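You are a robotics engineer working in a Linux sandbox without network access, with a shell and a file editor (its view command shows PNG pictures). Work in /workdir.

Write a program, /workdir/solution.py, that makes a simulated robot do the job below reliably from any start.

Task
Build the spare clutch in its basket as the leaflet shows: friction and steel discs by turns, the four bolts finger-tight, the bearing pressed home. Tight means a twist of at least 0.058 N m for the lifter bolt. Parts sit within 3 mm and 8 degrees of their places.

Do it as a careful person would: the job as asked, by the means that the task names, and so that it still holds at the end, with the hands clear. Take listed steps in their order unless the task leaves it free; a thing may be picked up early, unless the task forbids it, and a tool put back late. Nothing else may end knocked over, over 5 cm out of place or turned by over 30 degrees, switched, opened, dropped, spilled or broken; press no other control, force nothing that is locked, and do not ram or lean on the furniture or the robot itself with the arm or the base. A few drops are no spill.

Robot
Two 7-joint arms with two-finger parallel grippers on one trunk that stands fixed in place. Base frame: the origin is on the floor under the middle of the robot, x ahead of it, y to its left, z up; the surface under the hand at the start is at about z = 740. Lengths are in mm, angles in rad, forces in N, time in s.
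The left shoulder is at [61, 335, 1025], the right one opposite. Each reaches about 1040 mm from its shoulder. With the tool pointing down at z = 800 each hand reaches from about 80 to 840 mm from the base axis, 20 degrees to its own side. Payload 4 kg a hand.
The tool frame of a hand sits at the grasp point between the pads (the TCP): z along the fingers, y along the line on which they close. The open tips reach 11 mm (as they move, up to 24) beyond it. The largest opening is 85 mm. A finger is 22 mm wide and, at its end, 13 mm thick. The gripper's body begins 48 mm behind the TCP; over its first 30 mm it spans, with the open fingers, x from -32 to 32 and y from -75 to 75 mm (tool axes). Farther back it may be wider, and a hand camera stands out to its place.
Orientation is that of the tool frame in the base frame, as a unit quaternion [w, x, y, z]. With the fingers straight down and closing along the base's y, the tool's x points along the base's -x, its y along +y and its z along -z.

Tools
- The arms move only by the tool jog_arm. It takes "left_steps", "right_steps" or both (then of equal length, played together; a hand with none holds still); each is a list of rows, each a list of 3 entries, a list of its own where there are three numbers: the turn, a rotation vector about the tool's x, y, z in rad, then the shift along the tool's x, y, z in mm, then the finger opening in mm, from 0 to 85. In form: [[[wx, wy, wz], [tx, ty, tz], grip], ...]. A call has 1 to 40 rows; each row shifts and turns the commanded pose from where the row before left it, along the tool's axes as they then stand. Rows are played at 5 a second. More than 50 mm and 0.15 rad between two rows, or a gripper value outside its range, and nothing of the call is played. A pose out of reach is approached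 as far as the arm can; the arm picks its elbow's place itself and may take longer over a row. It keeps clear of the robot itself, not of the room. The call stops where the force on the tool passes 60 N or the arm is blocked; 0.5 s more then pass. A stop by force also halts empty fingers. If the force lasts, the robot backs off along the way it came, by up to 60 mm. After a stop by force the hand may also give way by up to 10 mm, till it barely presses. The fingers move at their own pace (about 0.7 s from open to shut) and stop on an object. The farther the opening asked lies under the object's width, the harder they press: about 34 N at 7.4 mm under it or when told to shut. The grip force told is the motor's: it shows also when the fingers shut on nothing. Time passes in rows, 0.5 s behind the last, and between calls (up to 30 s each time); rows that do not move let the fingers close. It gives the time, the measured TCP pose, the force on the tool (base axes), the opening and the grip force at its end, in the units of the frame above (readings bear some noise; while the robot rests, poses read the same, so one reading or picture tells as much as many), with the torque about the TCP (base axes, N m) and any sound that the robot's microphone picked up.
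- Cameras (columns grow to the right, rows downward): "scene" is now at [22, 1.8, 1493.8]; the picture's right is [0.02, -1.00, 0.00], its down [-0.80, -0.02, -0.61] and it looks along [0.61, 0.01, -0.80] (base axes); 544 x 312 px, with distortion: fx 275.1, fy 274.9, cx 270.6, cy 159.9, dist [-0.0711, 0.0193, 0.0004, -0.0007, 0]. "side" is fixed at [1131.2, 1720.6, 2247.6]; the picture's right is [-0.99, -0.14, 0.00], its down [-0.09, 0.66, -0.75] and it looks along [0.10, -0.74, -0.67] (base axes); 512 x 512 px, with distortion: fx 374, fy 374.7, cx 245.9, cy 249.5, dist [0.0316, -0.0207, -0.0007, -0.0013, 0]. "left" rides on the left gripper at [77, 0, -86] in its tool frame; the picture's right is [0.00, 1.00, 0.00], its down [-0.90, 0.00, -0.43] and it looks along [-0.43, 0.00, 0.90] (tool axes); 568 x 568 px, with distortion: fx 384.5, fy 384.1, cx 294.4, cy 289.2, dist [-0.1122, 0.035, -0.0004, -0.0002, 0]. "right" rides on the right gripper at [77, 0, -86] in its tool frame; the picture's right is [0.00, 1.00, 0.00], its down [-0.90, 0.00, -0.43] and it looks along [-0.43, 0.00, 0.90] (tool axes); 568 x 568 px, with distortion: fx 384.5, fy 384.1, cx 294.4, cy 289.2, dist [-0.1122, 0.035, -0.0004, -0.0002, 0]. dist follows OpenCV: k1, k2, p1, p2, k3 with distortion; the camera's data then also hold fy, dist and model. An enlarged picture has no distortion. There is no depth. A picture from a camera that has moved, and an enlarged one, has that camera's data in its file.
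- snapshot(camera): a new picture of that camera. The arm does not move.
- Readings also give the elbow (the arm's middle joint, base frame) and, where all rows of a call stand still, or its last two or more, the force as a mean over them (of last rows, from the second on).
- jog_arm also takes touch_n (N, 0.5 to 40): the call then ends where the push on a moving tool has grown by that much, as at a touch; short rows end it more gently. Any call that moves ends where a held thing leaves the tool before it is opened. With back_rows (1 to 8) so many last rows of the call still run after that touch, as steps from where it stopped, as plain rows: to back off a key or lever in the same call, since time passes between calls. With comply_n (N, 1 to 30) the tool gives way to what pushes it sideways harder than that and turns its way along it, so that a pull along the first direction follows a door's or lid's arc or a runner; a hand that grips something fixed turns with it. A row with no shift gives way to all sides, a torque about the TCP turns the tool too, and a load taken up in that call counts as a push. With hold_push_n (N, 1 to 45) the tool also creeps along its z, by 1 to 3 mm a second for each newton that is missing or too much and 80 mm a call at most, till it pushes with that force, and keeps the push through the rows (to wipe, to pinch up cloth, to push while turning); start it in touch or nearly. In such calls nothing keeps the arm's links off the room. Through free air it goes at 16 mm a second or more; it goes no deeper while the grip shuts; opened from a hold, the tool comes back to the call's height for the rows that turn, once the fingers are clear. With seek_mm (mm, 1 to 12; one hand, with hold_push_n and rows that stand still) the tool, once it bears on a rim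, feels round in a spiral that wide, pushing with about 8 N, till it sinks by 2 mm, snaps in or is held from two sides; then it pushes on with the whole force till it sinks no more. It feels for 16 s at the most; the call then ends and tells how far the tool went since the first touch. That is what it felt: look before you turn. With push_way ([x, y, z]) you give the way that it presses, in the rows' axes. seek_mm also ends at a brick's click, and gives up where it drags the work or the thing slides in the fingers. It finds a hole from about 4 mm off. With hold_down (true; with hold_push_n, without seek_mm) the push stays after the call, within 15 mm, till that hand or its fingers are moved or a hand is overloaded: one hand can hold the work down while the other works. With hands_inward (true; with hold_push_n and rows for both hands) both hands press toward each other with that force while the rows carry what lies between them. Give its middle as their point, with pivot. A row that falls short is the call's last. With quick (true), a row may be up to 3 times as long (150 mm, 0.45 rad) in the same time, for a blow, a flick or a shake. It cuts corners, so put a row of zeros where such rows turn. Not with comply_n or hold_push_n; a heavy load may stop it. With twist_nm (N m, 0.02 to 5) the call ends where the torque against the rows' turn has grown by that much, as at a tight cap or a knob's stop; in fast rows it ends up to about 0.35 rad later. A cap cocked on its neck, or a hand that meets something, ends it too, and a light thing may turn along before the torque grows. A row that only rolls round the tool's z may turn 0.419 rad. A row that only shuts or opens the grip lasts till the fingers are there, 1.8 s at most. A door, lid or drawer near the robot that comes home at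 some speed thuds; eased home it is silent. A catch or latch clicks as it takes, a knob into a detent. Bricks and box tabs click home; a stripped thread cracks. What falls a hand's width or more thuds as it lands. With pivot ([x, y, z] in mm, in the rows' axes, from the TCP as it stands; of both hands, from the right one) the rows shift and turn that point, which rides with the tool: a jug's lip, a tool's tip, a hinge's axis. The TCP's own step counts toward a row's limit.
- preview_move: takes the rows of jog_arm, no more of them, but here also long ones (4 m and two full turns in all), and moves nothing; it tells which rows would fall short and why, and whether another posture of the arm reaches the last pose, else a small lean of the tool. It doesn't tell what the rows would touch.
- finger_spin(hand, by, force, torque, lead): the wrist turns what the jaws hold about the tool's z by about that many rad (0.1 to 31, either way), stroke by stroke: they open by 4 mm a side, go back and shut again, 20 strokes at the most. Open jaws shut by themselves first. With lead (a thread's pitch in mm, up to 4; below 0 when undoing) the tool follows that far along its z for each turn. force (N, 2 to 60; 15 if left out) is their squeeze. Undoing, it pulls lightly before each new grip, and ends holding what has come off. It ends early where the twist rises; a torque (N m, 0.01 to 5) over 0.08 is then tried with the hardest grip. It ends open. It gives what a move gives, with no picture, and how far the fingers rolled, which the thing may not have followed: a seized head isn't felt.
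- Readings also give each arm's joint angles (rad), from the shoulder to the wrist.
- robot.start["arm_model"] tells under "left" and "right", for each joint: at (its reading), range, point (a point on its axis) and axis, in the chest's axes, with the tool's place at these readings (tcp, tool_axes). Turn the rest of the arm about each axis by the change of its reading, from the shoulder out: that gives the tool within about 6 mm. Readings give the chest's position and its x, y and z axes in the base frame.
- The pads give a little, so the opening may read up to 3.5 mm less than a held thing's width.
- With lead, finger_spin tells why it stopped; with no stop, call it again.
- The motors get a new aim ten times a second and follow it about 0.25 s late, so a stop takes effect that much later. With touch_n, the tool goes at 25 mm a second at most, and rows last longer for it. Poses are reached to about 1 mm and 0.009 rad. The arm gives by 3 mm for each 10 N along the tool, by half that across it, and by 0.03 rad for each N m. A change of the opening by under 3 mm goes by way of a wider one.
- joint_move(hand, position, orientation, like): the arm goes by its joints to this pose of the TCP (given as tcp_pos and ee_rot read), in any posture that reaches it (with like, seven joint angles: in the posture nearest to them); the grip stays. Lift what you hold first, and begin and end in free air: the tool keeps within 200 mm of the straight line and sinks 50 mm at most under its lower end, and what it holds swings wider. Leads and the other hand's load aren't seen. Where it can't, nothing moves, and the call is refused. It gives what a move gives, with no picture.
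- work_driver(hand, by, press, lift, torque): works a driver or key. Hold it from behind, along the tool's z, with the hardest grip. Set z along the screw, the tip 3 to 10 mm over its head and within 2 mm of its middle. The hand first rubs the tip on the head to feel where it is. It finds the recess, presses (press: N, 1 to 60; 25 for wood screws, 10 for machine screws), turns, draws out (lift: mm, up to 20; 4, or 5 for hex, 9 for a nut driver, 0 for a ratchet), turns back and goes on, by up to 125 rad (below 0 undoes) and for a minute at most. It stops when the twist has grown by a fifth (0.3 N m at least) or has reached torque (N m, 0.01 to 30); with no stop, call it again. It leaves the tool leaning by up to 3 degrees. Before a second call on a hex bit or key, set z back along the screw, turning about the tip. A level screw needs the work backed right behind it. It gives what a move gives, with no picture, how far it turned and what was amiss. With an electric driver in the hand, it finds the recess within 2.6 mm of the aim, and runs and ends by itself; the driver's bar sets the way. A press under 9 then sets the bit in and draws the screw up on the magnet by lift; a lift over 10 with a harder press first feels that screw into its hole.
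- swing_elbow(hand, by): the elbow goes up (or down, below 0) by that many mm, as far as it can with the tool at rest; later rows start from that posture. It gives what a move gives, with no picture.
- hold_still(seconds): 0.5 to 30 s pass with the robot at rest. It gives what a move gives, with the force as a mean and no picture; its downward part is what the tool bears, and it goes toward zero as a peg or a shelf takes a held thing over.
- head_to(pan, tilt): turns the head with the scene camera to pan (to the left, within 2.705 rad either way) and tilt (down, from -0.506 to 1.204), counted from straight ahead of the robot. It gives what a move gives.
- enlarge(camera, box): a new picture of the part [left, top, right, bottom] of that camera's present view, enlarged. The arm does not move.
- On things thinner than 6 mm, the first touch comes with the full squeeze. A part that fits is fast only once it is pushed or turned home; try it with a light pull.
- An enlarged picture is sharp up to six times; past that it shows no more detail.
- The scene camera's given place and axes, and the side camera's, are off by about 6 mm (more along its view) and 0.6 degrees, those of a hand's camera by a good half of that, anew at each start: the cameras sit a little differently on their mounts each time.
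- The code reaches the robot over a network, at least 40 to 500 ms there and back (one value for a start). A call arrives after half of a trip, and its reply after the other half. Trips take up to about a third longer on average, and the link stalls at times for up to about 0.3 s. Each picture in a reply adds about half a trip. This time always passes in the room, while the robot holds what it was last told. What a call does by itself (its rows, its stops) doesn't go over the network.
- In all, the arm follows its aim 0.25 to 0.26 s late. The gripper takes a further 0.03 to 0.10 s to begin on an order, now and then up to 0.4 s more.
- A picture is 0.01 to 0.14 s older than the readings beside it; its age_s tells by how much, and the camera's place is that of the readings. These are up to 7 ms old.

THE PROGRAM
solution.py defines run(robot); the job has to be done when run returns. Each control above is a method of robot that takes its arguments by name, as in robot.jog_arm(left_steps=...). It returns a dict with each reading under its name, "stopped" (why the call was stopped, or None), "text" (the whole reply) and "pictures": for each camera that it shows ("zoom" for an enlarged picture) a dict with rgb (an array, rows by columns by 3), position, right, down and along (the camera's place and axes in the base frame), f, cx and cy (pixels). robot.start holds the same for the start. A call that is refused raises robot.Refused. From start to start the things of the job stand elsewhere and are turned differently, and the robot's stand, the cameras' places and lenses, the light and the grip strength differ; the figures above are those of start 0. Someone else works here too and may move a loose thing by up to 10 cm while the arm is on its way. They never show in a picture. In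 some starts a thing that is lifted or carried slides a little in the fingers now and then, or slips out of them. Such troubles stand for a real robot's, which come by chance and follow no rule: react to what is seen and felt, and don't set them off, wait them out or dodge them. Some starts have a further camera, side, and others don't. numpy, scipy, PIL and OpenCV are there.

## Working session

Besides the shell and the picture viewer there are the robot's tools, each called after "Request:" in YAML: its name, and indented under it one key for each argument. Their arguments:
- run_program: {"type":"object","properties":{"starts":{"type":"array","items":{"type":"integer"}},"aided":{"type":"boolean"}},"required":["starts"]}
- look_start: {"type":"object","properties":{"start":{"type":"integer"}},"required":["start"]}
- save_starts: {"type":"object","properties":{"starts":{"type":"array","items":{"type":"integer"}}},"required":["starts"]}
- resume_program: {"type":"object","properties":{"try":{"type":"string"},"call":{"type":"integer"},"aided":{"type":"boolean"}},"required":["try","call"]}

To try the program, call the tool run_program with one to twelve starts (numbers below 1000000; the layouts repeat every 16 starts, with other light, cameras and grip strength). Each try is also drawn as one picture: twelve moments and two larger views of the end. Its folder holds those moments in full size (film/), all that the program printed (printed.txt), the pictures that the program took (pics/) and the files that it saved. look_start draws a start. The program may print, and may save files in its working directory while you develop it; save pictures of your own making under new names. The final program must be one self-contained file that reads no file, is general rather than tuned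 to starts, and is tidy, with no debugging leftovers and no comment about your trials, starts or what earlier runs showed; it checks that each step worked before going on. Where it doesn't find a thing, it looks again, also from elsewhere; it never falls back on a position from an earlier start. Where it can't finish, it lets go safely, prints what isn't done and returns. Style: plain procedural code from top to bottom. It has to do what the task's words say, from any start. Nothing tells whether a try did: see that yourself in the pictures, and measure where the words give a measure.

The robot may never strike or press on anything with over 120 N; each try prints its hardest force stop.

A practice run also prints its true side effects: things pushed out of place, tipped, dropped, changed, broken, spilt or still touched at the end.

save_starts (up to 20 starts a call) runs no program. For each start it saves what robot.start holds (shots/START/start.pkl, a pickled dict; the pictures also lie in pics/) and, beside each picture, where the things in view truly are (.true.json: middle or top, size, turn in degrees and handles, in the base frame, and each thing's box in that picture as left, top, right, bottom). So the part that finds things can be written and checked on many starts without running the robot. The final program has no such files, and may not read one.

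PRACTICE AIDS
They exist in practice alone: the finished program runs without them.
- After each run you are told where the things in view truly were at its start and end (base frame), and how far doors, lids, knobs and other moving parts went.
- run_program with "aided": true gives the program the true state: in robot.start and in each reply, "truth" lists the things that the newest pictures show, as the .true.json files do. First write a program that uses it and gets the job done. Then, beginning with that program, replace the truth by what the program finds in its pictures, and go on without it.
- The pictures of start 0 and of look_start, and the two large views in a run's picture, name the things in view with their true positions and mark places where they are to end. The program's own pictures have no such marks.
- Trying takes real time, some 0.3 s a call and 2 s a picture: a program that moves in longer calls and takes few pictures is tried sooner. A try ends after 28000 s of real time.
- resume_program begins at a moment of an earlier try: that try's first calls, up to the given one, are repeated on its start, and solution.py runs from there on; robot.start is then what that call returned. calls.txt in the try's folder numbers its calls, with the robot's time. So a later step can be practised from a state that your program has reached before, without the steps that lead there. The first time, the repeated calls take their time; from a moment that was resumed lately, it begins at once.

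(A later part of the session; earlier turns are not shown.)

```bash
cd /workdir; cat src/50_look.py src/55_find.py
```

```text
# ---------------------------------------------------------------- looking

EYE = shift(77, 0, -86) @ turn('y', -25.46) @ turn('z', 90)


def picture_of(hand, point, radius):
    """An enlarged view of a ball from the hand's camera, with the fingers masked out."""
    tool, whole = tool_pose(hand), state['whole'][hand]
    x, y, depth = moved(inverse(tool @ EYE @ state['mount'].get(hand, np.eye(4))), point)
    squeeze = 1 + whole['dist'][0] * min((x * x + y * y) / depth ** 2, 1)
    size = np.array(whole['rgb'].shape[1::-1])
    half = np.clip(radius * whole['f'] / depth, size[0] / 12, size.min() / 2)
    middle = np.clip(np.array([x, y]) / depth * squeeze * whole['f'] + [whole['cx'], whole['cy']], half, size - half)
    reply = call('enlarge', camera=hand, box=[int(edge) for edge in (*(middle - half), *(middle + half))])
    view = view_of(reply['pictures']['zoom'], hand)
    view.update(told=shift(*state['bias'][hand]) @ view['told'], tool=tool_pose(hand), opening=opening_of(hand))
    mask_fingers(view)
    return view


def box(pose, xs, ys, zs):
    return moved(pose, [(x, y, z) for x in xs for y in ys for z in zs])


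def hide(view, corners):
    """Masks the solid with these corners out of the view."""
    corners = moved(inverse(camera_of(view)), corners)
    points = np.linspace(corners[:, None], corners[None], 12).reshape(-1, 3)
    spots = np.rint(pixels(view, points[points[:, 2] > 20])).astype(np.int32)
    if len(spots):
        cv2.fillConvexPoly(view['clear'], cv2.convexHull(spots), 0)


def mask_fingers(view):
    half, tip, grow = view['opening'] / 2, tip_reach(view['opening']), 0.8 if view['hand'] in state['mount'] else 8
    for side in (-1, 1):
        for wide, inner, outer, low, high in ((11, 0, 7.5, 0, -38), (11, 5, 13.5, -6, -38), (20, -2, 45, -38, -80)):
            hide(view, box(view['tool'], (-wide - grow, wide + grow),
                           (side * (half + inner - grow), side * (half + outer + grow)), (tip + low + grow, tip + high)))


def viewpoint(point, distance, yaw, tilt):
    """The tool pose that has the point at this distance in the part of its picture that the fingers leave free."""
    tool = turn('z', yaw) @ DOWN @ turn('y', tilt)
    return placed(tool, point - moved(tool @ EYE @ turn('x', 13), [0, 0, distance]))


def look(hand, point, radius, distance, unlike=(), slant=12):
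    """Takes the hand's camera to where it sees the point at about this slant, from another side than the views in unlike."""
    poses = [viewpoint(point, distance, yaw, tilt) for yaw in range(0, 360, 15) for tilt in range(-40, 51, 10)]
    sights = np.array([(pose @ EYE)[:3, 3] - point for pose in poses]) / distance
    cost = efforts(hand, poses, hand_balls(opening_of(hand)) + [0, 0, 0, 12], airspace())
    cost += 0.4 * np.abs(np.degrees(np.arccos(sights[:, 2])) - slant) + [0.1 * (180 - lean(pose)) for pose in poses]
    for view in unlike:
        sight = camera_of(view)[:3, 3] - point
        cost += 30 * np.exp(-((sights - sight / np.linalg.norm(sight)) ** 2).sum(1) / 0.3 ** 2)
        cost += [6 * pose[:3, 0] @ view['tool'][:3, 0] for pose in poses]
    if not np.isfinite(cost.min()):
        raise Trouble(f'the {hand} camera cannot be brought there')
    travel(hand, poses[np.argmin(cost)])
    return picture_of(hand, point, radius)


def find_basket(views, level):
    """The likeliest pose of the basket on a table at this level, and its score."""
    matches = []
    for x in range(300, 800, 140):
        for y in range(-280, 281, 140):
            for view in views:
                poses = [shift(x, y, level) @ turn('z', yaw) for yaw in (-12, 0, 12)]
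                matches.append(best_matches(BASKET, [view], poses, 75, 3)[0])
    return max(matches, key=lambda match: match[0])


def solve_mount(hand, views):
    """Finds how the hand's camera sits on its mount, and where the basket is, from views of it from all sides."""
    guess, spread = state['bench'], np.array([5, 5, 7, 0.01, 0.01, 0.01, 20, 20, 10, 0.1])
    starts = [guess @ shift(z=z) @ turn('z', yaw) for z in (-12, -6, 0, 6, 12) for yaw in range(-8, 9, 4)]
    seen = [inverse(view['told']) @ best_matches(BASKET, [view], starts, 35, 1.5)[0][1] for view in views]
    marks = ring([90], [6], 4)

    def bench_at(unknowns):
        return guess @ screw([*unknowns[6:9], 0, 0, unknowns[9]])

    def in_camera(unknowns, view):
        return inverse(view['told'] @ screw(unknowns)) @ bench_at(unknowns)

    def misses(unknowns):
        return np.r_[unknowns, np.ravel([pixels(view, moved(in_camera(unknowns * spread, view), marks))
                                         - pixels(view, moved(pose, marks)) for view, pose in zip(views, seen)]) / 4]

    rough = spread * least_squares(misses, np.zeros(10), loss='soft_l1').x
    unknowns, support = fit_edges(BASKET['shape'], views, in_camera, spread, (4, 4, 3, 2, 1.5, 1, 0.7, 0.5, 0.5), rough)
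    return screw(unknowns), bench_at(unknowns), support.min()



def calibrate(hand):
    """Looks at the basket from several sides to learn how the hand's camera sits.

    The first hand to do so fixes the bench frame; the other one's readings are brought into line with it.
    """
    views = []
    for distance, slant in ((260, 12), (260, 35), (340, 12), (260, 35), (240, 25), (300, 25), (280, 35), (320, 20)):
        views.append(look(hand, moved(state['bench'], [0, 0, 15]), 115, distance, views, slant))
        if len(views) >= 5:
            mount, bench, support = solve_mount(hand, views[-5:])
            if support > 0.42:
                break
    else:
        raise Trouble(f'the {hand} camera does not make out the basket')
    if state['mount']:
        state['bias'][hand] = state['bench'][:3, 3] - bench[:3, 3]
        state['aim'][hand] = shift(*state['bias'][hand]) @ state['aim'][hand]
        bench = state['bench'] @ turn('z', heading(inverse(state['bench']) @ bench) / 2)
    state['bench'] = state['built'][0]['pose'] = bench
    state['mount'][hand] = mount


# ---------------------------------------------------------------- finding parts

FREE = 5, 5, 4, 0.12, 0.12, 0.2
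UPRIGHT = 5, 5, 0.5, 0.003, 0.003, 0.2


def middle_of(part, pose):
    return moved(pose, [0, 0, part['shape']['height'] / 2])


def refine(part, pose, views, spread, first=2.5):
    """The pose adjusted, within about this spread, to the edges in the views, and how well they bear it out.

    The last view decides where the part is: one taken from another posture of the arm may be a little off.
    """
    pivot = shift(z=part['shape']['height'] / 2)

    def adjusted(move):
        return about(pose @ pivot, move[:6]) @ inverse(pivot)

    def in_camera(move, view):
        return shift(*move[6:] * (view is not views[-1])) @ inverse(camera_of(view)) @ adjusted(move)

    spread = np.r_[spread, [0.4, 0.4][:2 * len(views) - 2]]
    move, support = fit_edges(part['shape'], views, in_camera, spread, np.geomspace(first, 0.35, 7))
    return adjusted(move), support.min()


def likeness(part, pose, view):
    """How much of the part's tint shows where it should."""
    if part['tint'] is None:
        return 1.0
    middle, margin = middle_of(part, pose), int(part['shape']['radius']) + 35
    plan = plan_of(view, middle - [margin, margin, 0], 2 * margin + 1, 1, part['tint'])
    return sample(plan, on_level(view, moved(pose, part['paint']), middle)[None] + margin)[..., 2].mean()


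def best_turn(part, pose, views, spread, tries):
    """The best fit from this pose and from some turns of it about the part's axis."""
    count = 2 * tries - 1 if part['period'] > 15 else 1
    return max((refine(part, pose @ turn('z', wrapped(k * part['period'] / count, part['period'])), views, spread)
                for k in range(count)), key=lambda fit: fit[1])


def closer(part, views, spot, reach, tries):
    """The pose in which the part lies within reach of this spot, and how well the views bear it out."""
    def fitted(pose, tries=1):
        pose, support = best_turn(part, pose, views, UPRIGHT if lean(pose) < 1 else FREE, tries)
        return pose, support - 0.05 * (lean(pose) > 1)

    pitch = np.clip(part['shape']['radius'] / 30, 0.6, 1.5)
    poses = [pose for _, pose in best_matches(part, views, [spot @ lie for lie in part['lies']], reach, pitch)]
    level = {round(pose[2, 3]): pose for pose in poses[::-1] if lean(pose) < 1}
    best = max(map(fitted, [*level.values(), *(pose for pose in poses[:2 * tries] if lean(pose) > 1)]), key=lambda fit: fit[1])
    return fitted(best[0], tries) if tries > 1 else best


def crowded(thing, others):
    """Whether the thing is off the table, or where the basket or one of the others is."""
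    middle = middle_of(thing['part'], thing['pose'])
    x, y, _ = moved(inverse(state['bench']), middle)
    if not (-130 < x < 445 and -565 < y < 480) or np.hypot(x, y) < 70 or np.hypot(abs(x) - 59, abs(y) - 64) < 9:
        return True
    return any(np.hypot(*(middle - middle_of(other['part'], other['pose']))[:2]) < other['part']['tubes'][0][3] + 4
               for other in others)


def notice(view, point, reach):
    """Brings the list of loose things up to date with what the view shows within reach of the point."""
    hide(view, box(state['bench'] @ LEAFLET, (0, 5), (-215, 215), (0, 305)))
    table, rest = shift(*point[:2], state['bench'][2, 3]), dict(view, clear=view['clear'].copy())
    things = []
    for part in PARTS:
        pitch = np.clip(part['shape']['radius'] / 12, 1.5, 2.5)
        few = part['lies'][::len(part['lies']) // 6 + 1]
        scores, offsets = sweep(part, [rest], [table @ lie for lie in few], reach, pitch)
        scores, across = scores.max(0), 2 * int(part['shape']['radius'] / pitch) + 1
        peaks = (scores == cv2.dilate(scores, np.ones((across, across)))) & (scores > part['glimpse'])
        for row, column in np.argwhere(peaks)[np.argsort(-scores[peaks])][:8]:
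            spot = shift(offsets[column], offsets[row]) @ table
            if not crowded(dict(part=part, pose=spot), things):
                pose, support = closer(part, [rest], spot, 14, 1)
                thing = dict(part=part, pose=pose, view=view, level=table[2, 3], merit=support + 0.3 * likeness(part, pose, rest))
                if support > 0.5 and thing['merit'] > 0.72 + 0.15 * (part['tint'] is None) and not crowded(thing, things):
                    things.append(thing)
        for thing in state['things']:
            if thing['part'] is part and not crowded(thing, things) and not in_sight(thing, view, point, reach):
                things.append(thing)
        for thing in things:
            _, _, hollow, radius, _, top = thing['part']['tubes'][0]
            if not hollow:
                hide(rest, moved(thing['pose'], ring([radius + 1], [0, top], 12)))
    state['things'] = things


def in_sight(thing, view, point, reach):
    part, pose = thing['part'], thing['pose']
    rim = moved(pose, ring([part['shape']['radius'] + 4], [0, part['shape']['height']], 12))
    clear = sample(view['clear'], pixels(view, moved(inverse(camera_of(view)), rim))[None])
    return clear.min() > 0.99 and np.abs(pose[:2, 3] - point[:2]).max() < reach - 15


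def hand_for(point):
    """The hand on the point's side of the basket; near the middle, the one that is at work."""
    side = moved(inverse(state['bench']), point)[1]
    return state['active'] if abs(side) < 100 else HANDS[int(side < 0)]


def survey(point, distance, slant=12, unlike=()):
    view = look(hand_for(point), point, 0.41 * distance, distance, unlike, slant)
    notice(view, point, distance / 2)
    return view


def tiles(pitch):
    """Points all over the table, about this far apart, but for the corner behind the leaflet."""
    xs, ys = (np.linspace(low + pitch / 2, high - pitch / 2, round((high - low) / pitch)) for low, high in ((-125, 390), (-550, 440)))
    return [moved(state['bench'], [x, y, 10]) for y in ys[::-1] for x in xs if x < 200 or y < -150]


def find(part, tried):
    """A loose part of this kind, seen just now; the places in tried have led to nothing before.

    Looks where one was seen last, then all over the table from there outward, then again from closer by.
    """
    def failures(thing):
        return sum(apart(thing['pose'], pose) < 10 for pose in tried)

    def known():
        things = [thing for thing in state['things'] if thing['part'] is part and failures(thing) < 3]
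        return sorted(things, key=lambda thing: (failures(thing), apart(thing['pose'], state['bench']) - 500 * thing['merit']))

    last, searches = state['last'], [(380, 12, tiles(230)), (290, 28, tiles(170)), (230, 20, tiles(130))]
    while known() or searches:
        if known():
            thing = known()[0]
            forget(thing)
            last = middle_of(part, thing['pose'])
            view = survey(last, 215 + 3 * part['shape']['radius'])
        else:
            distance, slant, points = searches[0]
            view = survey(points.pop(np.argmin(np.linalg.norm(np.array(points) - last, axis=1))), distance, slant)
            searches = searches[not points:]
        for thing in sorted(known(), key=lambda thing: (failures(thing), np.linalg.norm(thing['pose'][:3, 3] - last))):
            if thing['view'] is view:
                return thing
    raise Trouble(f'no {part["name"]} is to be seen')


def forget(thing):
    state['things'] = [other for other in state['things'] if other is not thing]
```

```bash
cd /workdir; cat src/60_grasp.py src/70_job.py
```

```text
# ---------------------------------------------------------------- taking and setting

def turns_of(part):
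    return [turn('z', yaw) for yaw in range(0, 360, part['period'])]


def choose_grip(thing, seat=None, grips=None):
    """The hand, the grip and the tool's pose on the part that suit both the thing as it lies and its seat."""
    part, around, best = thing['part'], obstacles(but=thing), (np.inf,)
    first = hand_for(thing['pose'][:3, 3])
    for hand in sorted(HANDS, key=lambda hand: hand != first):
        for grip in sorted(grips or part['grips'], key=lambda grip: grip['cost']):
            cost = grip['cost'] + 30 * (hand != first)
            if cost > best[0]:
                break
            holds = np.array(turns_of(part)) @ grip['tool']
            balls = np.vstack([hand_balls(grip['opening']), hand_balls(grip['width'])])
            taking = efforts(hand, thing['pose'] @ holds, balls, around)
            if seat is not None and cost + taking.min() < best[0]:
                cost += efforts(hand, lifted(seat, part['drop']) @ holds, hand_balls(grip['release']), around).min()
            if cost + taking.min() < best[0]:
                best = cost + taking.min(), hand, grip, holds[taking.argmin()]
    if not np.isfinite(best[0]):
        raise Trouble(f'no hand can get at the {part["name"]}')
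    return best[1:]


def hover(hand, thing, grip, hold):
    """Brings the open hand over the thing and takes a picture of it."""
    part = thing['part']
    travel(hand, lifted(thing['pose'] @ hold, 45))
    if state['grip'][hand] != grip['opening']:
        jog(hand, opening=grip['opening'])
    return picture_of(hand, middle_of(part, thing['pose']), max(part['shape']['radius'] + 14, thing.get('frame', 0)))


def close_in(hand, goal):
    """Lowers the open fingers round a part, feeling for the last bit of the way."""
    settle(hand, placed(goal, np.r_[goal[:2, 3], state['aim'][hand][2, 3]]), 4)
    settle(hand, lifted(goal, 4), 1)
    if jog(hand, goal, pace=1.5, touch_n=4):
        rise(hand, 0.4)
    else:
        settle(hand, placed(goal, np.r_[goal[:2, 3], tool_pose(hand)[2, 3]]), 0.6)


def squeeze(hand, grip):
    jog(hand, opening=0)
    if not -3 < opening_of(hand) - grip['width'] < 3:
        raise Trouble(f'the fingers hold {opening_of(hand):.0f} mm instead of {grip["width"]:.0f} mm')


def pick(thing, seat):
    """Takes up the thing so that it can be set in the seat.  Returns the hand that holds it."""
    part = thing['part']
    hand, grip, hold = choose_grip(thing, seat)
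    for _ in range(3):
        view = hover(hand, thing, grip, hold)
        views, spot = [thing['view'], view], shift(*middle_of(part, thing['pose'])[:2], thing['level'])
        pose, support = closer(part, views, spot, 8, 3)
        if support < 0.45:
            raise Trouble(f'the {part["name"]} is not where it was')
        planned, thing['pose'] = thing['pose'] @ hold, pose
        chosen, grip, hold = choose_grip(thing, seat)
        change = inverse(planned) @ pose @ hold
        if chosen == hand and np.linalg.norm(change[:3, 3]) < 25 and np.linalg.norm(rotation_vector(change)) < 0.7:
            break
        hand = chosen
    else:
        raise Trouble(f'the {part["name"]} looks different each time')
    state['last'] = middle_of(part, pose)
    if state['grip'][hand] != grip['opening']:
        jog(hand, opening=grip['opening'])
    close_in(hand, pose @ hold)
    state['release'] = grip['opening']
    squeeze(hand, grip)
    x, _, z = (inverse(tool_pose(hand)) @ pose @ hold)[:3, 3]
    forget(thing)
    state['held'][hand] = {'part': part, 'grip': grip, 'in hand': shift(x, 0, z) @ inverse(hold), 'from': tool_pose(hand)}
    return hand


def check_hold(hand, view):
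    """Finds how the held part sits between the fingers by now."""
    held = state['held'][hand]
    pads = shift(z=tip_reach(opening_of(hand)) - 5)

    def in_hand(move):
        return pads @ screw(move) @ inverse(pads) @ held['in hand']

    def fitted(spread, first, start=0):
        return fit_edges(held['part']['shape'], [view], lambda move, view: inverse(camera_of(view)) @ view['tool'] @ in_hand(move),
                         np.array(spread), np.geomspace(first, 0.35, 7), start)

    loose = 4, 0.6, 4, 0.05, 0.2, 0.1
    firm, fits = fitted((0.5, 0.4, 0.4, 0.01, 0.02, 0.02), 1.2), [fitted(loose, 3)]
    if max(firm[1], fits[0][1]) < 0.58:
        fits += [fitted(loose, 3, np.array([x, 0, z, 0, tilt, 0])) for x in (-4, 0, 4) for z in (-3, 1, 5) for tilt in (-0.2, 0, 0.2)]
    move, support = max([(firm[0], firm[1] + 0.04)] + fits, key=lambda fit: fit[1][0])
    if support[0] < 0.35 or opening_of(hand) < held['grip']['width'] - 4:
        raise Trouble(f'the {held["part"]["name"]} has slipped')
    held['in hand'] = in_hand(move)


def follow(base, view):
    """Measures again where the base lies and how it is turned; all that turns on the shaft goes with it."""
    pose, support = refine(base['part'], base['pose'], [view], (0.7, 0.7, 0.3, 0.002, 0.002, 0.06), 2)
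    if support > 0.3:
        change = upright(pose, base['pose'][2, 3]) @ inverse(base['pose'])
        for thing in state['built'][1:]:
            thing['pose'] = change @ thing['pose']


def upright(pose, level):
    return shift(*pose[:2, 3], level) @ turn('z', heading(pose))


def set_down(hand, base, offset):
    """Sets the held part in its seat, which lies at this offset from the base, and lets go.  Returns the seat."""
    held = state['held'][hand]
    part, balls = held['part'], hand_balls(held['grip']['release'])
    seats = base['pose'] @ offset @ np.array(turns_of(part))
    costs = efforts(hand, lifted(seats, part['drop']) @ inverse(held['in hand']), balls, obstacles())
    offset = offset @ turns_of(part)[costs.argmin()]
    small = part['shape']['radius'] < 20
    for aside in np.vstack([[0, 0], [0, 0], circle(0.9, corners=4), circle(1.7, corners=4, first=45)]):
        for _ in range(3):
            planned = base['pose'] @ offset @ inverse(held['in hand'])
            travel(hand, planned)
            state['last'] = tool_pose(hand)[:3, 3]
            load = tool_pose(hand) @ held['in hand']
            view = picture_of(hand, middle_of(part, load) - [0, 0, 8 * small], 52 if small else part['shape']['radius'] + 18)
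            check_hold(hand, view)
            if small:
                hide(view, moved(view['tool'] @ held['in hand'], ring([part['shape']['radius'] + 1], [0, part['shape']['height']], 12)))
                follow(base, view)
            seat = base['pose'] @ offset
            goal = shift(*aside) @ seat @ inverse(held['in hand'])
            if np.abs(goal - planned)[:3, 3].max() < 5 and np.linalg.norm(rotation_vector(inverse(planned) @ goal)) < 0.1:
                break
        heights = np.arange(0, part['drop'] + 0.1, 0.25)
        free = clearances(np.array([lifted(goal, height) for height in heights]), balls, obstacles()).min(1) > 0.7
        early = heights[free.argmax()] if free.any() else part['drop']
        entry = state['bench'][2, 3] + part['entry'] - seat[2, 3]
        settle(hand, lifted(goal, max(entry, early) + 3))
        touched = jog(hand, lifted(goal, early if early else -2.5), pace=1.5, touch_n=5)
        if (tool_pose(hand) @ held['in hand'])[2, 3] - seat[2, 3] < early + 2:
            if touched and early:
                rise(hand, 0.8)
            let_go(hand, held['grip']['release'])
            return seat
    raise Trouble(f'the {part["name"]} does not go into its seat')


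def let_go(hand, opening):
    state['held'].pop(hand, None)
    jog(hand, opening=opening)


def recover():
    """After trouble: puts back what a hand still holds and leaves the fingers open."""
    hand = state['active']
    held = state['held'].get(hand)
    if held and opening_of(hand) > held['grip']['width'] - 4:
        travel(hand, held['from'])
        jog(hand, held['from'], pace=3, touch_n=5)
        state['last'] = held['from'][:3, 3]
    if state['grip'][hand] == 0:
        let_go(hand, state['release'])


# ---------------------------------------------------------------- the job

SEATED = 1.5, 1.5, 1.5, 0.04, 0.04, 0.06


def in_seat(part, pose, seat, proud=2.0):
    error = inverse(seat) @ pose
    turned = abs(wrapped(heading(error), part['period'])) if part['shape']['radius'] > 20 and part is not STEEL else 0
    return apart(pose, seat) < 2.4 and -2.5 < error[2, 3] < proud and lean(error) < part['lean'] and turned < 5


def inspect(hand, part, seat):
    """The part as it lies at or near the seat, by one picture or, if that leaves doubt, by two; None if it is not there."""
    point, radius = middle_of(part, seat), part['shape']['radius'] + 16
    rise(hand, 50)
    view = picture_of(hand, point, radius)
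    pose, support = best_turn(part, seat, [view], SEATED, 3 if part is BOLT else 1)
    if support < 0.45 or not in_seat(part, pose, seat):
        views = [view, look(hand, point, radius + 20, 200 + radius, [view], 20)]
        pose, support = max(best_turn(part, seat, views, SEATED, 3), closer(part, views, upright(seat, seat[2, 3]), 25, 3),
                            key=lambda fit: fit[1])
        view = views[1]
    shows = likeness(FRICTION, pose, view) < 0.4 if part is STEEL else part is BOLT or likeness(part, pose, view) > 0.3
    return dict(part=part, pose=pose, view=view, level=seat[2, 3]) if support > 0.4 and shows else None


def install(part, base, offset):
    """Fetches a part and sets it at this offset from the base, again and again until it sits there."""
    tried, thing = [], None
    for _ in range(8):
        thing = thing or find(part, tried)
        try:
            tried.append(thing['pose'])
            hand = pick(thing, base['pose'] @ offset)
            seat = set_down(hand, base, offset)
            thing = inspect(hand, part, seat)
            if thing and in_seat(part, thing['pose'], seat):
                thing['pose'] = upright(thing['pose'], seat[2, 3])
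                state['built'].append(thing)
                return thing
            print(f'The {part["name"]} is not in its seat.')
        except Trouble as trouble:
            print(f'Trying again: {trouble}.')
            thing = None
            recover()
    raise Trouble(f'the {part["name"]} could not be put in')


def tighten(bolt, lifter):
    """Spins a bolt that stands in its hole down with the fingers until the twist tells that it is tight."""
    hole = shift(*POSTS[np.argmin([apart(bolt['pose'], lifter['pose'] @ shift(x, y)) for x, y in POSTS])])
    level = lifter['pose'][2, 3] - 2.7
    for _ in range(4):
        hand, grip, hold = choose_grip(bolt, grips=BOLT['grips'][:1])
        view = hover(hand, dict(bolt, frame=55), grip, hold)
        follow(lifter, view)
        pose, _ = best_turn(BOLT, bolt['pose'], [view], (1, 1, 0.5, 0.04, 0.04, 0.2), 3)
        bolt['pose'] = placed(upright(pose, 0), np.r_[(lifter['pose'] @ hole)[:2, 3], bolt['pose'][2, 3]])
        chosen, grip, hold = choose_grip(bolt, grips=BOLT['grips'][:1])
        travel(chosen, lifted(bolt['pose'] @ hold, 30))
        close_in(hand, bolt['pose'] @ hold)
        start, rolled, tight = tool_pose(hand)[2, 3], 0, False
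        while not tight and rolled < 45:
            reply = call('finger_spin', hand=hand, by=min(31, 46 - rolled), lead=1.0, torque=0.1)
            rolled += max(float(reply['fingers rolled']), 3)
            tight = 'twist' in (reply['stopped'] or '')
        state['aim'][hand], state['grip'][hand] = tool_pose(hand), opening_of(hand)
        bolt['pose'] = placed(bolt['pose'], np.r_[bolt['pose'][:2, 3], level])
        jog(hand, opening=20)
        rise(hand, 50)
        view = picture_of(hand, middle_of(BOLT, bolt['pose']), 55)
        follow(lifter, view)
        pose, support = best_turn(BOLT, bolt['pose'], [view], (0.3, 0.3, 2, 0.01, 0.01, 0.2), 3)
        if tight and pose[2, 3] < level + 1.5:
            return
        bolt['pose'] = upright(pose, max(pose[2, 3], level))
    raise Trouble('a bolt does not come tight')


def true_up(lifter):
    """Turns the clutch back to the leaflet's angle, if tightening has turned it on its shaft."""
    for _ in range(3):
        astray = wrapped(heading(inverse(state['bench']) @ lifter['pose']), 90)
        if abs(astray) < 2.5:
            return
        hand, grip, hold = choose_grip(lifter, grips=LIFTER['grips'][:1])
        follow(lifter, hover(hand, lifter, grip, hold))
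        close_in(hand, lifter['pose'] @ hold)
        state['release'] = grip['release']
        squeeze(hand, grip)
        back = lifter['pose'] @ turn('z', -astray) @ inverse(lifter['pose'])
        jog(hand, back @ state['aim'][hand], twist_nm=1.0)
        for thing in state['built'][1:]:
            thing['pose'] = back @ thing['pose']
        let_go(hand, grip['release'])
        rise(hand, 50)
        follow(lifter, picture_of(hand, middle_of(LIFTER, lifter['pose']), 55))


def press_home(bearing, lifter):
    """Presses the bearing into the lifter plate with the shut fingertips until it sits on the pocket's floor."""
    home = lifter['pose'] @ shift(z=3)
    bearing['pose'] = home
    for force in (15, 30, 45):
        press = dict(width=0, opening=0, cost=0, tool=shift(z=8) @ DOWN @ shift(z=-tip_reach(0)))
        hand, _, hold = choose_grip(bearing, grips=[press])
        hover(hand, bearing, press, hold)
        settle(hand, lifted(home @ hold, 10))
        jog(hand, lifted(home @ hold, -2), pace=1.5, touch_n=force)
        proud = tool_pose(hand)[2, 3] - (home @ hold)[2, 3]
        rise(hand, 20)
        jog(hand, opening=50)
        thing = inspect(hand, BEARING, home)
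        if proud < 1.5 and thing and in_seat(BEARING, thing['pose'], home):
            return
    raise Trouble('the bearing does not go home')


def begin(robot):
    start = robot.start
    chest = shift(*start['chest position'])
    chest[:3, :3] = Rotation.from_matrix(np.transpose(start['chest axes'])).as_matrix()
    state.update(robot=robot, now=dict(start), model=start['arm_model'], chest=chest, whole=start['pictures'],
                 mount={}, held={}, things=[], active='right', release=40, bias={hand: np.zeros(3) for hand in HANDS})
    state['aim'] = {hand: tool_pose(hand) for hand in HANDS}
    state['grip'] = {hand: opening_of(hand) for hand in HANDS}
    score, state['bench'] = find_basket([view_of(start['pictures'][camera]) for camera in ('scene',) + HANDS], 740)
    state['built'] = [dict(part=BASKET, pose=state['bench'])]
    state['last'] = state['bench'][:3, 3]


def assemble():
    basket = state['built'][0]
    for hand in HANDS:
        calibrate(hand)
        for point in tiles(240):
            if (moved(inverse(state['bench']), point)[1] > 0) == (hand == 'left'):
                survey(point, 380)
    plate = install(PLATE, basket, shift(z=38))
    for disc, level in ((FRICTION, 43), (STEEL, 46), (FRICTION, 47.6), (STEEL, 50.5), (FRICTION, 52)):
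        install(disc, basket, shift(z=level))
    centre = install(CENTRE, plate, shift(z=6))
    core = dict(part=CORE, pose=centre['pose'])
    state['built'].append(core)
    for x, y in POSTS:
        install(SPRING, core, shift(x, y, 3.5))
    lifter = install(LIFTER, core, shift(z=30))
    bolts = [install(BOLT, lifter, shift(x, y, 2)) for x, y in POSTS]
    for number in (0, 2, 1, 3):
        tighten(bolts[number], lifter)
    true_up(lifter)
    press_home(install(BEARING, lifter, shift(z=7)), lifter)


def run(robot):
    begin(robot)
    try:
        assemble()
        print('The clutch is built.')
    except Trouble as trouble:
        print(f'Not finished: {trouble}.')
    park(state['active'])
```

```bash
cd /workdir; cat tools/devtail.py tools/fake.py tools/resume.sh tools/lg.sh tools/sv.py tools/dbg.py tools/layouts.py
```

```text
# ================= development only
import pickle as _pk, time as _tm, traceback as _tb, io as _io, base64 as _b64, zlib as _zl, builtins as _bi
np.set_printoptions(precision=2,suppress=True,linewidth=200)
_LOG=open('log.txt','w'); _N=[0,0]; TRUTH={}; RESUME=None
_KINDS=dict(BASKET=BASKET,PLATE=PLATE,FRICTION=FRICTION,STEEL=STEEL,CENTRE=CENTRE,CORE=CORE,SPRING=SPRING,LIFTER=LIFTER,BOLT=BOLT,BEARING=BEARING)
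def kind(part): return next((k for k,v in _KINDS.items() if v is part),'?')
def log(*a): _bi.print(*a,file=_LOG,flush=True)
def print(*a): log('PRINT',*a); _bi.print('%.0f'%state['now']['time_s'],*a)
def ps(P): return '(%.1f %.1f %.1f h%.1f l%.1f)'%(*P[:3,3],heading(P) if P[2,2]>0 else heading(P@DOWN),min(lean(P),180-lean(P)))
_TN=dict(PLATE='four-post',FRICTION='friction',STEEL='steel',CENTRE='centre',CORE='centre',SPRING='spring',LIFTER='lifter plate',BOLT='bolt',BEARING='bearing',BASKET='basket')
def tr(part,pose):
    c=[t for t in TRUTH.get('last') or [] if _TN[kind(part)] in t['name']]
    if not c: return ''
    m=middle_of(part,pose); t=min(c,key=lambda t:np.linalg.norm(m-t['centre']))
    return 'T[%s z%s y%s t%s]'%(np.round(m-t['centre'],1)[:2],t['foot_top_z'],t['yaw'],t['tilt'])
_call=call
def call(control,**a):
    _N[0]+=1
    try: r=_call(control,**a)
    except Exception as e:
        log('  ',_N[0],control,'EXC',e); raise
    h=a.get('hand') or a.get('camera') or ('left' if 'left_steps' in a else 'right')
    if h in HANDS and control!='enlarge':
        e=''
        if control=='joint_move': e=' e%s'%(np.array(r[h+'_tcp_pos'])-a['position']).round(1)+(' DQ%.2f'%np.abs(angles_of(h)-a['like']).max() if np.abs(angles_of(h)-a['like']).max()>0.1 else '')
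        log('    %d %.0f %s %s %s w%.1f/%.0f F%s%s %s %s %s'%(_N[0],r['time_s'],{'jog_arm':'jog','joint_move':'jm'}.get(control,control),h[0],ps(tool_pose(h)),r[h+'_grip_width'],r[h+'_grasp_force'],np.array(r[h+'_force']).round(0).astype(int),e,('STOP '+r['stopped'][:130].split(';')[0]) if r['stopped'] else '',('HEARD %s'%r['heard']) if r.get('heard') else '',('rolled %s/%s M%s'%(r.get('fingers rolled'),r.get('strokes'),r[h+'_moment'])) if control=='finger_spin' else ''))
    T=r.get('truth')
    if T: TRUTH['last']=T['things'] if isinstance(T,dict) else T
    if 'pictures' in r and r['pictures']: TRUTH['pic']=r['pictures']
    return r
class _P(_pk.Pickler):
    def persistent_id(s,o):
        if isinstance(o,dict):
            if 'image' in o and 'lens' in o: return 'view'
            for k,v in _KINDS.items():
                if v is o: return k
        if o is state.get('robot'): return 'view'
class _U(_pk.Unpickler):
    def persistent_load(s,k): return _KINDS.get(k)
def dumps(o):
    b=_io.BytesIO(); _P(b,4).dump(o); return b.getvalue()
def loads(b): return _U(_io.BytesIO(b)).load()
def small_state():
    s={k:v for k,v in state.items() if k not in('now','whole')}
    s['now']={k:v for k,v in state['now'].items() if k not in('pictures','truth','text','arm_model')}
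    s['whole']={h:dict(state['whole'][h],rgb=np.zeros(state['whole'][h]['rgb'].shape[:2]+(0,))) for h in HANDS}
    return s
_picture_of=picture_of
def picture_of(hand,point,radius):
    v=_picture_of(hand,point,radius); _N[1]+=1; v['n']=_N[1]
    p=dict(TRUTH['pic']['zoom']); rgb=p.pop('rgb'); cv2.imwrite('v%03d.png'%_N[1],rgb[:,:,::-1],[cv2.IMWRITE_PNG_COMPRESSION,1])
    open('v%03d.pkl'%_N[1],'wb').write(dumps(dict(pic=p,hand=hand,tool=v['tool'],opening=v['opening'],point=point,radius=radius,truth=TRUTH.get('last'),state=small_state(),by=[f.name for f in _tb.extract_stack() if f.name not in('w','picture_of')][-3:])))
    log('    %d pic v%03d'%(_N[0],_N[1])); return v
_DEPTH=[0]; _RET=[]; _POS=[0]; _QUIET=[0]
def _wrap(name,before=None,after=None,top=False,quiet=False):
    f=globals().get(name)
    if f is None: return
    def w(*a,**k):
        outer=top and _DEPTH[0]==0
        if outer:
            _POS[0]+=1
            if _POS[0]<=len(_RET): return _RET[_POS[0]-1]
            if name!='survey':
                open('ck%04d.pkl'%_N[0],'wb').write(dumps((small_state(),_RET,_N)))
                log('== call %d t%.0f cpu%.0f %s %s'%(_N[0],state['now']['time_s'],_tm.process_time(),name,kind(a[0]) if name=='install' else ''))
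        if before and not _QUIET[0]: log('  '+name,before(*a,**k))
        _DEPTH[0]+=top; _QUIET[0]+=quiet
        try: r=f(*a,**k)
        except Trouble as e:
            if not getattr(e,'seen',0): e.seen=1; log('  TROUBLE in',name,e)
            raise
        finally: _DEPTH[0]-=top; _QUIET[0]-=quiet
        if after and not _QUIET[0]: log('  '+name,'->',after(r,*a,**k))
        if outer: _RET.append(r)
        return r
    globals()[name]=w
def _g(grip): return 'w%.0f c%.1f'%(grip['width'],grip['cost'])
_wrap('calibrate',after=lambda r,h:(h,ps(state['bench']),state['mount'][h][:3,3],state['bias'][h]),top=True)
_wrap('solve_mount',after=lambda r,*a:'%s %.2f'%(ps(r[1]),r[2]))
_wrap('find_basket',after=lambda r,*a:'%.2f %s'%(r[0],ps(r[1])))
_wrap('survey',top=True)
_wrap('notice',quiet=True,after=lambda r,v,*a,**k:' '.join('%s%s%.2f'%(kind(t['part'])[:3],ps(t['pose']),t['merit']) for t in state['things'] if t.get('view') is v)+' | %d'%len(state['things']))
_wrap('find',after=lambda r,p,*a,**k:'%s %s %s'%(kind(p),ps(r['pose']),tr(p,r['pose'])))
_wrap('closer',quiet=True,after=lambda r,p,*a,**k:'%s %s %.2f %s'%(kind(p),ps(r[0]),r[1],tr(p,r[0])))
_wrap('best_turn',quiet=True,after=lambda r,p,*a,**k:'%s %s %.2f %s'%(kind(p),ps(r[0]),r[1],tr(p,r[0])))
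_wrap('refine',after=lambda r,p,q,*a,**k:'%s %s from %s %.2f %s'%(kind(p),ps(r[0]),ps(q),r[1],tr(p,r[0])))
_wrap('likeness',after=lambda r,p,*a,**k:'%s %.2f'%(kind(p),r))
_wrap('choose_grip',after=lambda r,t,*a,**k:'%s %s %s'%(r[0],_g(r[1]),ps(t['pose']@r[2])))
_HS=[]
_fit_edges=fit_edges
def fit_edges(*a,**k):
    r=_fit_edges(*a,**k); _HS.append(r); del _HS[:-40]; return r
def _hb(h,v): _HS.clear(); return ps(v['tool']@state['held'][h]['in hand'])
def _ha(r,h,v):
    P=v['tool']@state['held'][h]['in hand']; return '%s %s %s'%(ps(P),' '.join('%s%.2f'%(np.r_[m[:3],np.degrees(m[3:6])].round(1),s[0]) for m,s in _HS[:2]+sorted(_HS[2:],key=lambda f:-f[1][0])[:1]),tr(state['held'][h]['part'],P))
_wrap('check_hold',before=_hb,after=_ha)
_wrap('pick',after=lambda r,*a,**k:r)
_wrap('set_down',after=lambda r,*a,**k:ps(r))
_wrap('inspect',after=lambda r,h,p,s,*a,**k:('%s seat %s in=%s'%(ps(r['pose']),ps(s),in_seat(p,r['pose'],s)) if r else None))
for _n in ('install','tighten','true_up','press_home','final_check'): _wrap(_n,top=True)
for _n in ('travel','look','recover','close_in'): _wrap(_n)
_begin=begin
def begin(robot):
    if RESUME is None: return _begin(robot)
    s,ret,n=loads(_zl.decompress(_b64.b64decode(RESUME)))
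    state.update(s); state['robot']=robot; state['built']=[t for t in state['built'] if t['part'] is not CORE]
    state['now'].update({k:v for k,v in robot.start.items()}); _RET[:]=ret; _N[:]=n
_run=run
def run(robot):
    try: _run(robot)
    except Exception: log(_tb.format_exc()); _bi.print(_tb.format_exc()[-600:])
    log('END',state['now']['time_s'],state['now'].get('hardest press of base, trunk or arm so far'),'cpu',_tm.process_time())
"""kinematic dry run with truth for vision: python tools/fake.py STARTS"""
import sys,os,glob,json,pickle,time,traceback,numpy as np
sys.path.insert(0,'/workdir/tools'); import dbg
m=dbg.load(); S=m.state
BASK={0:(535,20),1:(585,70),2:(435,70),3:(485,20),4:(535,20),5:(535,70),6:(585,-30),7:(535,20),8:(635,70),9:(435,70),10:(335,70),11:(485,70),12:(535,-30),13:(535,70),14:(535,20),15:(485,70)}
NM={'four-post plate':m.PLATE,'friction disc':m.FRICTION,'plain steel disc':m.STEEL,'clutch centre':m.CENTRE,'lifter plate':m.LIFTER,'clutch spring':m.SPRING,'lifter bolt':m.BOLT}
def truth(n):
    al={}
    for f in glob.glob('/workdir/shots/%d/pics/*.true.json'%n):
        for t in json.load(open(f))['things']: al[t['name'],tuple(t['centre'])]=t
    for f in glob.glob('/workdir/runs/014_start%d/v0*.pkl'%n):
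        for t in pickle.load(open(f,'rb'))['truth'] or []:
            if not any(k[0]==t['name'] and np.linalg.norm(np.subtract(k[1],t['centre']))<5 for k in al): al[t['name'],tuple(t['centre'])]=t
    out=[]
    for t in al.values():
        p=m.BEARING if 'bearing' in t['name'] else NM.get(t['name'])
        if p is None: continue
        sl=np.eye(4)
        if t['tilt']>3 and p in (m.FRICTION,m.STEEL): sl=m.turn('y',t['tilt']*(1 if t['centre'][0]>BASK[n][0]+(150 if p is m.FRICTION else -20) else -1))
        out.append(dict(part=p,pose=m.shift(*t['centre'])@sl@m.turn('z',t['yaw'])@m.shift(z=-p['shape']['height']/2),merit=1,level=740))
    if not any(t['part'] is m.BEARING for t in out): out.append(dict(part=m.BEARING,pose=m.shift(*json.load(open('/workdir/out/bear.json')).get(str(n),[[BASK[n][0]+330,BASK[n][1]-330]])[0],740),merit=1,level=740))
    return out
class Robot:
    class Refused(Exception): pass
    def __init__(s,n):
        s.start=pickle.load(open('/workdir/shots/%d/start.pkl'%n,'rb')); s.r={k:v for k,v in s.start.items()}; s.r['stopped']=None; s.n=0; s.big=0
    def put(s,h,P,q): s.r[h+'_tcp_pos']=P[:3,3].copy(); s.r[h+'_ee_rot']=np.roll(m.Rotation.from_matrix(P[:3,:3]).as_quat(),1); s.r[h+'_joint angles']=q; s.n+=1; return s.r
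    def joint_move(s,hand,position,orientation,like):
        P=m.shift(*position); P[:3,:3]=m.Rotation.from_quat(np.roll(orientation,-1)).as_matrix(); s.r['stopped']=None
        return s.put(hand,P,like)
    def jog_arm(s,left_steps=None,right_steps=None,**k):
        h='left' if left_steps else 'right'; P=m.tool_pose(h); s.r['stopped']=None
        for w,t,g in left_steps or right_steps:
            assert np.linalg.norm(t)<=50 and np.linalg.norm(w)<=0.15
            P=P@m.screw([*t,*w])
        s.r[h+'_grip_width']=g if g>0 else s.w
        q,ok=m.postures(h,P)
        if not ok[0]: print('   JOG out of reach',h,P[:3,3])
        return s.put(h,P,q[0])
    def finger_spin(s,hand,**k): s.r.update({'fingers rolled':30,'stopped':'the twist',hand+'_grip_width':16}); return s.r
def main(n):
    r=Robot(n); T=truth(n); bench=m.shift(*BASK[n],740)
    print('=====',n,len(T),'things')
    m.find_basket=lambda *a,**k:(1,bench); m.solve_mount=lambda *a:(np.eye(4),bench,1)
    m.picture_of=lambda h,p,rad:dict(hand=h,tool=m.tool_pose(h),told=m.tool_pose(h)@m.EYE,point=p)
    def notice(view,point,reach):
        for t in T:
            if np.abs(t['pose'][:2,3]-point[:2]).max()<reach:
                t['view']=view
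                if not any(t is o for o in S['things']): S['things'].append(t)
    m.notice=notice
    m.closer=lambda part,views,spot,*a:(min((t for t in T if t['part'] is part),key=lambda t:m.apart(t['pose'],spot))['pose'],1)
    m.check_hold=m.follow=m.hide=lambda *a,**k:None; m.best_turn=m.refine=lambda part,pose,*a,**k:(pose,1); m.likeness=lambda p,*a:0 if p is m.FRICTION and S.get('cur') is m.STEEL else 1
    def squeeze(h,g,*a,**k): r.w=g['width']; return O['squeeze'](h,g,*a,**k)
    def pick(t,*a,**k):
        S['cur']=t['part']; h=O['pick'](t,*a,**k); T[:]=[o for o in T if o is not t]; r.w=0
        g=S['held'][h]['grip']
        if g['cost']>0 or V: print('  ',t['part']['name'],t['pose'][:2,3].round(),h,'w%.0f cost %.1f'%(g['width'],g['cost']),'tilt %.0f'%(180-m.lean(m.tool_pose(h))))
        return h
    m.squeeze,m.pick=squeeze,pick
    t=time.time()
    try: m.run(r)
    except Exception: print(traceback.format_exc()[-900:])
    print('calls',r.n,'cpu %.0f'%(time.time()-t))
O=dict(squeeze=m.squeeze,pick=m.pick); V=os.environ.get('V')
if __name__=='__main__':
    for n in sys.argv[1:]: main(int(n))
#!/bin/sh
# usage: resume.sh runs/NNN/ckXXXX.pkl
cd /workdir; python -c "
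import sys,zlib,base64
print('RESUME=%r'%base64.b64encode(zlib.compress(open(sys.argv[1],'rb').read())).decode())" $1 > out/resume_tail.py
tools/build.sh tools/devtail.py out/resume_tail.py
#!/bin/sh
# lg.sh run fromcall tocall
awk -v a=$2 -v b=$3 '{ if ($1 ~ /^[0-9]+$/) n=$1; if ($1=="==") n=$3+0.5; if (n>=a && n<=b) print }' /workdir/runs/$1/log.txt | grep -v "likeness" | sed 's/stopped in row/row/; s/the force on the tool changed by as much as was asked/touch/; s/ (left hand)//; s/ (right hand)//; s/^  *//' | cut -c1-${4:-190}
"""sv.py cols size run:n ... -> out/a.png ; held part drawn if suffix h"""
import sys,cv2,numpy as np; sys.path.insert(0,'/workdir/tools'); import dbg
cols,size=int(sys.argv[1]),int(sys.argv[2]); ims=[]; m=None; run=None
for a in sys.argv[3:]:
    if ':' in a: run,a=a.split(':')
    if a[-1] in 'hb':
        m=m or dbg.load(); v=dbg.V(m,run,int(a[:-1])); it=[]
        H=m.state['held'].get(v['hand'])
        if a[-1]=='h' and H: it=[(H['part']['shape'],v['tool']@H['in hand'])]
        if a[-1]=='b': it=[(t['part']['shape'],t['pose']) for t in m.state['built'][-1:]]
        im=dbg.draw(m,v,it,size/v['image'].shape[0])
    else: im=cv2.imread('/workdir/runs/%s/v%03d.png'%(run,int(a)))
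    im=cv2.resize(im,(size,size),interpolation=cv2.INTER_AREA); cv2.putText(im,run[-7:]+':'+a,(3,14),0,0.45,(0,255,255),1); ims.append(im)
dbg.sheet(ims,'a',cols)
import sys, glob, pickle, numpy as np, cv2, types
def load(extra=''):
    src=''.join(open(f).read() for f in sorted(glob.glob('/workdir/src/[1-8]*.py')))
    open('/workdir/out/cur.py','w').write(src+extra)
    sys.path.insert(0,'/workdir/out')
    import cur; cur.state.setdefault('mount',{}); return cur
def L(f): return pickle.load(open(f,'rb'))
def draw(m,view,items,zoom=1.0,text='',crop=None):
    im=np.clip(view['image']-25,0,255).astype(np.uint8)[:,:,::-1]
    im=(im*(0.6+0.4*view['clear'][...,None])).astype(np.uint8)
    im=np.ascontiguousarray(cv2.resize(im,None,fx=zoom,fy=zoom,interpolation=cv2.INTER_CUBIC))
    allp=[]
    for shape,pose in items:
        P,uv,n,sc=m.outline_in(view,shape,m.inverse(m.camera_of(view))@pose)
        allp.append(uv)
        for u in (uv+0.5)*zoom-0.5: cv2.circle(im,(int(u[0]*16),int(u[1]*16)),int(16*0.8),(0,255,0),-1,cv2.LINE_AA,4)
    if crop and allp and len(np.vstack(allp)):
        u=np.vstack(allp)*zoom; c=(u.min(0)+u.max(0))/2; r=(u.max(0)-u.min(0)).max()*0.62
        M=np.array([[crop/2/r,0,crop/2-c[0]*crop/2/r],[0,crop/2/r,crop/2-c[1]*crop/2/r]])
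        im=cv2.warpAffine(im,M,(crop,crop),flags=cv2.INTER_AREA)
    cv2.putText(im,text,(3,14),0,0.45,(0,255,255),1)
    return im
def sheet(ims,name,cols=3,size=None):
    if size: ims=[cv2.resize(i,(size,size),interpolation=cv2.INTER_AREA) for i in ims]
    ims=list(ims)
    while len(ims)%cols: ims.append(np.zeros_like(ims[0]))
    cv2.imwrite('/workdir/out/'+name+'.png',np.vstack([np.hstack(ims[i:i+cols]) for i in range(0,len(ims),cols)]))
np.set_printoptions(precision=2,suppress=True,linewidth=170)

def fit_dims(m,builder,dims,free,groups,reaches,shared=(),verbose=True):
    """groups: list of dict(views, place(x,view,shared)->in_camera, spread). dims dict; free names."""
    from scipy.spatial import cKDTree
    dims=dict(dims); X=[np.zeros(len(g['spread'])) for g in groups]; ns=len(shared); xs=np.zeros(ns); nd=len(free)
    N=nd+ns+sum(len(x) for x in X); d0=np.array([dims[k] for k in free])
    for reach in reaches:
        sh=builder(**dims); alt=[builder(**{**dims,k:dims[k]+0.25}) for k in free]
        rows=[];off=nd+ns; sup=[]
        for g,x in zip(groups,X):
            for v in g['views']:
                T=g['place'](x,v,xs); P,uv,n,sc=m.outline_in(v,sh,T)
                if len(P)<12: continue
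                miss,w=m.nearest_edges(v,uv,n,max(reach*sc,2.0)); J=np.zeros((len(P),N))
                for k,a in enumerate(alt):
                    P2,uv2,n2,_=m.outline_in(v,a,T); d,i=cKDTree(np.c_[P2,n2**2,n2[:,0]*n2[:,1]]).query(np.c_[P,n**2,n[:,0]*n[:,1]])
                    J[:,k]=np.where(d<1.6,((uv2[i]-uv)*n).sum(1)/0.25,0); J[np.abs(J[:,k])<0.15*sc,k]=0
                for k in range(ns):
                    e=np.eye(ns)[k]*shared[k]*1e-3; J[:,nd+k]=((m.pixels(v,m.moved(g['place'](x,v,xs+e),P))-uv)*n).sum(1)/e[k]
                for k in range(len(x)):
                    e=np.eye(len(x))[k]*g['spread'][k]*1e-3; J[:,off+k]=((m.pixels(v,m.moved(g['place'](x+e,v,xs),P))-uv)*n).sum(1)/e[k]
                tol=max(reach/2.5,0.8/sc)
                rows.append(np.c_[J/sc,miss/sc,w,np.full(len(w),tol)]); sup.append(np.mean(w*np.exp(-.25*(miss/sc/tol)**2)))
            off+=len(x)
        A=np.vstack(rows); J=A[:,:N]; miss,w,tol=A[:,N:].T
        sp=np.r_[np.full(nd,2.),shared,np.concatenate([g['spread'] for g in groups])]
        cur=np.r_[np.array([dims[k] for k in free])-d0,xs,np.concatenate(X)]
        step=np.zeros(N)
        for wd in (2,1,1,1):
            t=w/(1+((miss-J@step)/(wd*tol))**2)**2/(8*tol**2)
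            H=J.T*t@J+np.diag(1/sp**2); step=np.linalg.solve(H,J.T*t@miss-cur/sp**2)
        for k,name in enumerate(free): dims[name]+=step[k]
        xs=xs+step[nd:nd+ns]; off=nd+ns
        for i,x in enumerate(X): X[i]=x+step[off:off+len(x)]; off+=len(x)
    sd=np.sqrt(np.diag(np.linalg.inv(H)))
    if verbose: print(' '.join('%s=%.2f(%.2f)'%(k,dims[k],s) for k,s in zip(free,sd)),'support',np.round(np.percentile(sup,[0,50,100]),2))
    return dims,X,xs,sd

def loads(m,f):
    K={k:getattr(m,k) for k in 'BASKET PLATE FRICTION STEEL CENTRE CORE SPRING LIFTER BOLT BEARING'.split()}
    class U(pickle.Unpickler):
        def persistent_load(s,k): return K.get(k)
    return U(open(f,'rb')).load()
def loadv(m,f):
    """view from a dev pkl (+png); sets the state as it then was"""
    d=loads(m,f); p=dict(d['pic']); p['rgb']=cv2.imread(f[:-4]+'.png')[:,:,::-1]
    if 'state' in d: m.state.update(d['state'])
    else: m.state['mount']=dict(d['mount']); m.state['bench']=d['bench']; m.state['bias']={h:np.zeros(3) for h in m.HANDS}
    v=m.view_of(p,d['hand']); v['tool'],v['opening']=d['tool'],d['opening']; v['told']=m.shift(*m.state['bias'][d['hand']])@v['told']; m.mask_fingers(v)
    v['d']=d; v['f']=f
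    return v
def V(m,run,n): return loadv(m,'/workdir/runs/%s/v%03d.pkl'%(run,n))
def baked(m,f):
    """view with the mount baked into told"""
    v=loadv(m,f); v['told']=m.camera_of(v); v['hand']=None; return v
def ps(m,P): return '(%.1f %.1f %.1f h%.1f l%.1f)'%(*P[:3,3],m.heading(P) if P[2,2]>0 else m.heading(P@m.DOWN),min(m.lean(P),180-m.lean(P)))
import json, numpy as np, pickle
def things(s):
    seen=[]
    for c in ('right','scene','left','side'):
        try: T=json.load(open(f'/workdir/shots/{s}/pics/000_{c}.true.json'))
        except Exception as e: continue
        T=T['things'] if isinstance(T,dict) else T
        for t in T:
            if not any(u['name']==t['name'] and u['centre']==t['centre'] for u in seen): seen.append(t)
    return seen
def basket(s):
    F=sorted([t['centre'] for t in things(s) if 'friction' in t['name']],key=lambda c:c[1])
    m=np.array(F[1])-[150,175,0]
    return np.array([round((m[0]-35)/50)*50+35,round((m[1]-20)/50)*50+20,0.])
if __name__=='__main__':
    ab={'four-post plate':'P','friction disc':'F','plain steel disc':'S','clutch centre':'C','lifter plate':'L','clutch spring':'s','lifter bolt':'b','orange ball bearing':'o','clutch leaflet':'leaf'}
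    for s in range(16):
        B=basket(s); T=sorted(things(s),key=lambda t:t['name'])
        print(s,B[:2],' '.join('%s(%d,%d%s)'%(ab.get(t['name'],t['name']),*(np.array(t['centre'])-B)[:2],',t%d'%t['tilt'] if t['tilt']>1 else '') for t in T))
    st=pickle.load(open('/workdir/shots/0/start.pkl','rb'))
    for h in ('left','right'):
        for k,v in st['arm_model'][h].items(): print(h,k,v)
    print([t for t in things(3) if 'leaf' in t['name']])
    for s in range(16):
        st=pickle.load(open(f'/workdir/shots/{s}/start.pkl','rb')); print(s,st['left_tcp_pos'],st['right_tcp_pos'],st['right_joint angles'],list(st['pictures']))
```

```bash
cd /workdir; ls runs | tail -8; grep -n "^== call\|PRINT\|TROUBLE" runs/015_start0/log.txt | cut -c1-150; cat runs/015_start0/printed.txt | tail -30 | cut -c1-250
```

```text
014_start5
014_start6
014_start8
015_start0
015_start10
015_start3
016_start3
017_start3
2:== call 0 t0 cpu4 calibrate 
22:== call 15 t54 cpu16 calibrate 
48:== call 34 t119 cpu36 install PLATE
79:== call 52 t159 cpu42 install FRICTION
111:  TROUBLE in check_hold the friction disc has slipped
112:PRINT Trying again: the friction disc has slipped.
148:== call 97 t246 cpu57 install STEEL
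178:== call 114 t276 cpu64 install FRICTION
235:== call 152 t332 cpu70 install STEEL
264:== call 168 t362 cpu76 install FRICTION
284:  TROUBLE in travel the left hand was stopped as it rose: stopped in row 4 (left hand): the held thing left the tool; the commanded pose is now th
285:PRINT Trying again: the left hand was stopped as it rose: stopped in row 4 (left hand): the held thing left the tool; the commanded pose is now th
354:== call 223 t508 cpu133 install CENTRE
418:== call 266 t586 cpu143 install SPRING
448:== call 282 t617 cpu147 install SPRING
480:== call 300 t650 cpu152 install SPRING
511:== call 317 t686 cpu159 install SPRING
542:== call 334 t720 cpu165 install LIFTER
572:== call 351 t754 cpu171 install BOLT
604:== call 370 t787 cpu176 install BOLT
642:== call 392 t826 cpu183 install BOLT
689:== call 420 t872 cpu189 install BOLT
719:== call 437 t904 cpu195 tighten 
738:== call 449 t1077 cpu196 tighten 
757:== call 461 t1266 cpu198 tighten 
777:== call 474 t1446 cpu199 tighten 
795:== call 485 t1593 cpu200 true_up 
796:== call 485 t1593 cpu200 install BEARING
843:PRINT The bearing is not in its seat.
1003:  TROUBLE in find no bearing is to be seen
1004:PRINT Not finished: no bearing is to be seen.
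199 Trying again: the friction disc has slipped.
391 Trying again: the left hand was stopped as it rose: stopped in row 4 (left hand): the held thing left the tool; the commanded pose is now the measured one.
1650 The bearing is not in its seat.
1924 Not finished: no bearing is to be seen.
```

```bash
cd /workdir; ls runs/015_start0 | grep -v "^v[0-9]" | grep -v "^ck" ; ls runs/015_start0/film | head -20
```

```text
calls.txt
film
film.png
log.txt
pics
printed.txt
solution.py
00_0s.png
01_54s.png
02_112s.png
03_163s.png
04_263s.png
05_366s.png
06_584s.png
07_804s.png
08_1046s.png
09_1336s.png
10_1703s.png
11_1930s.png
```

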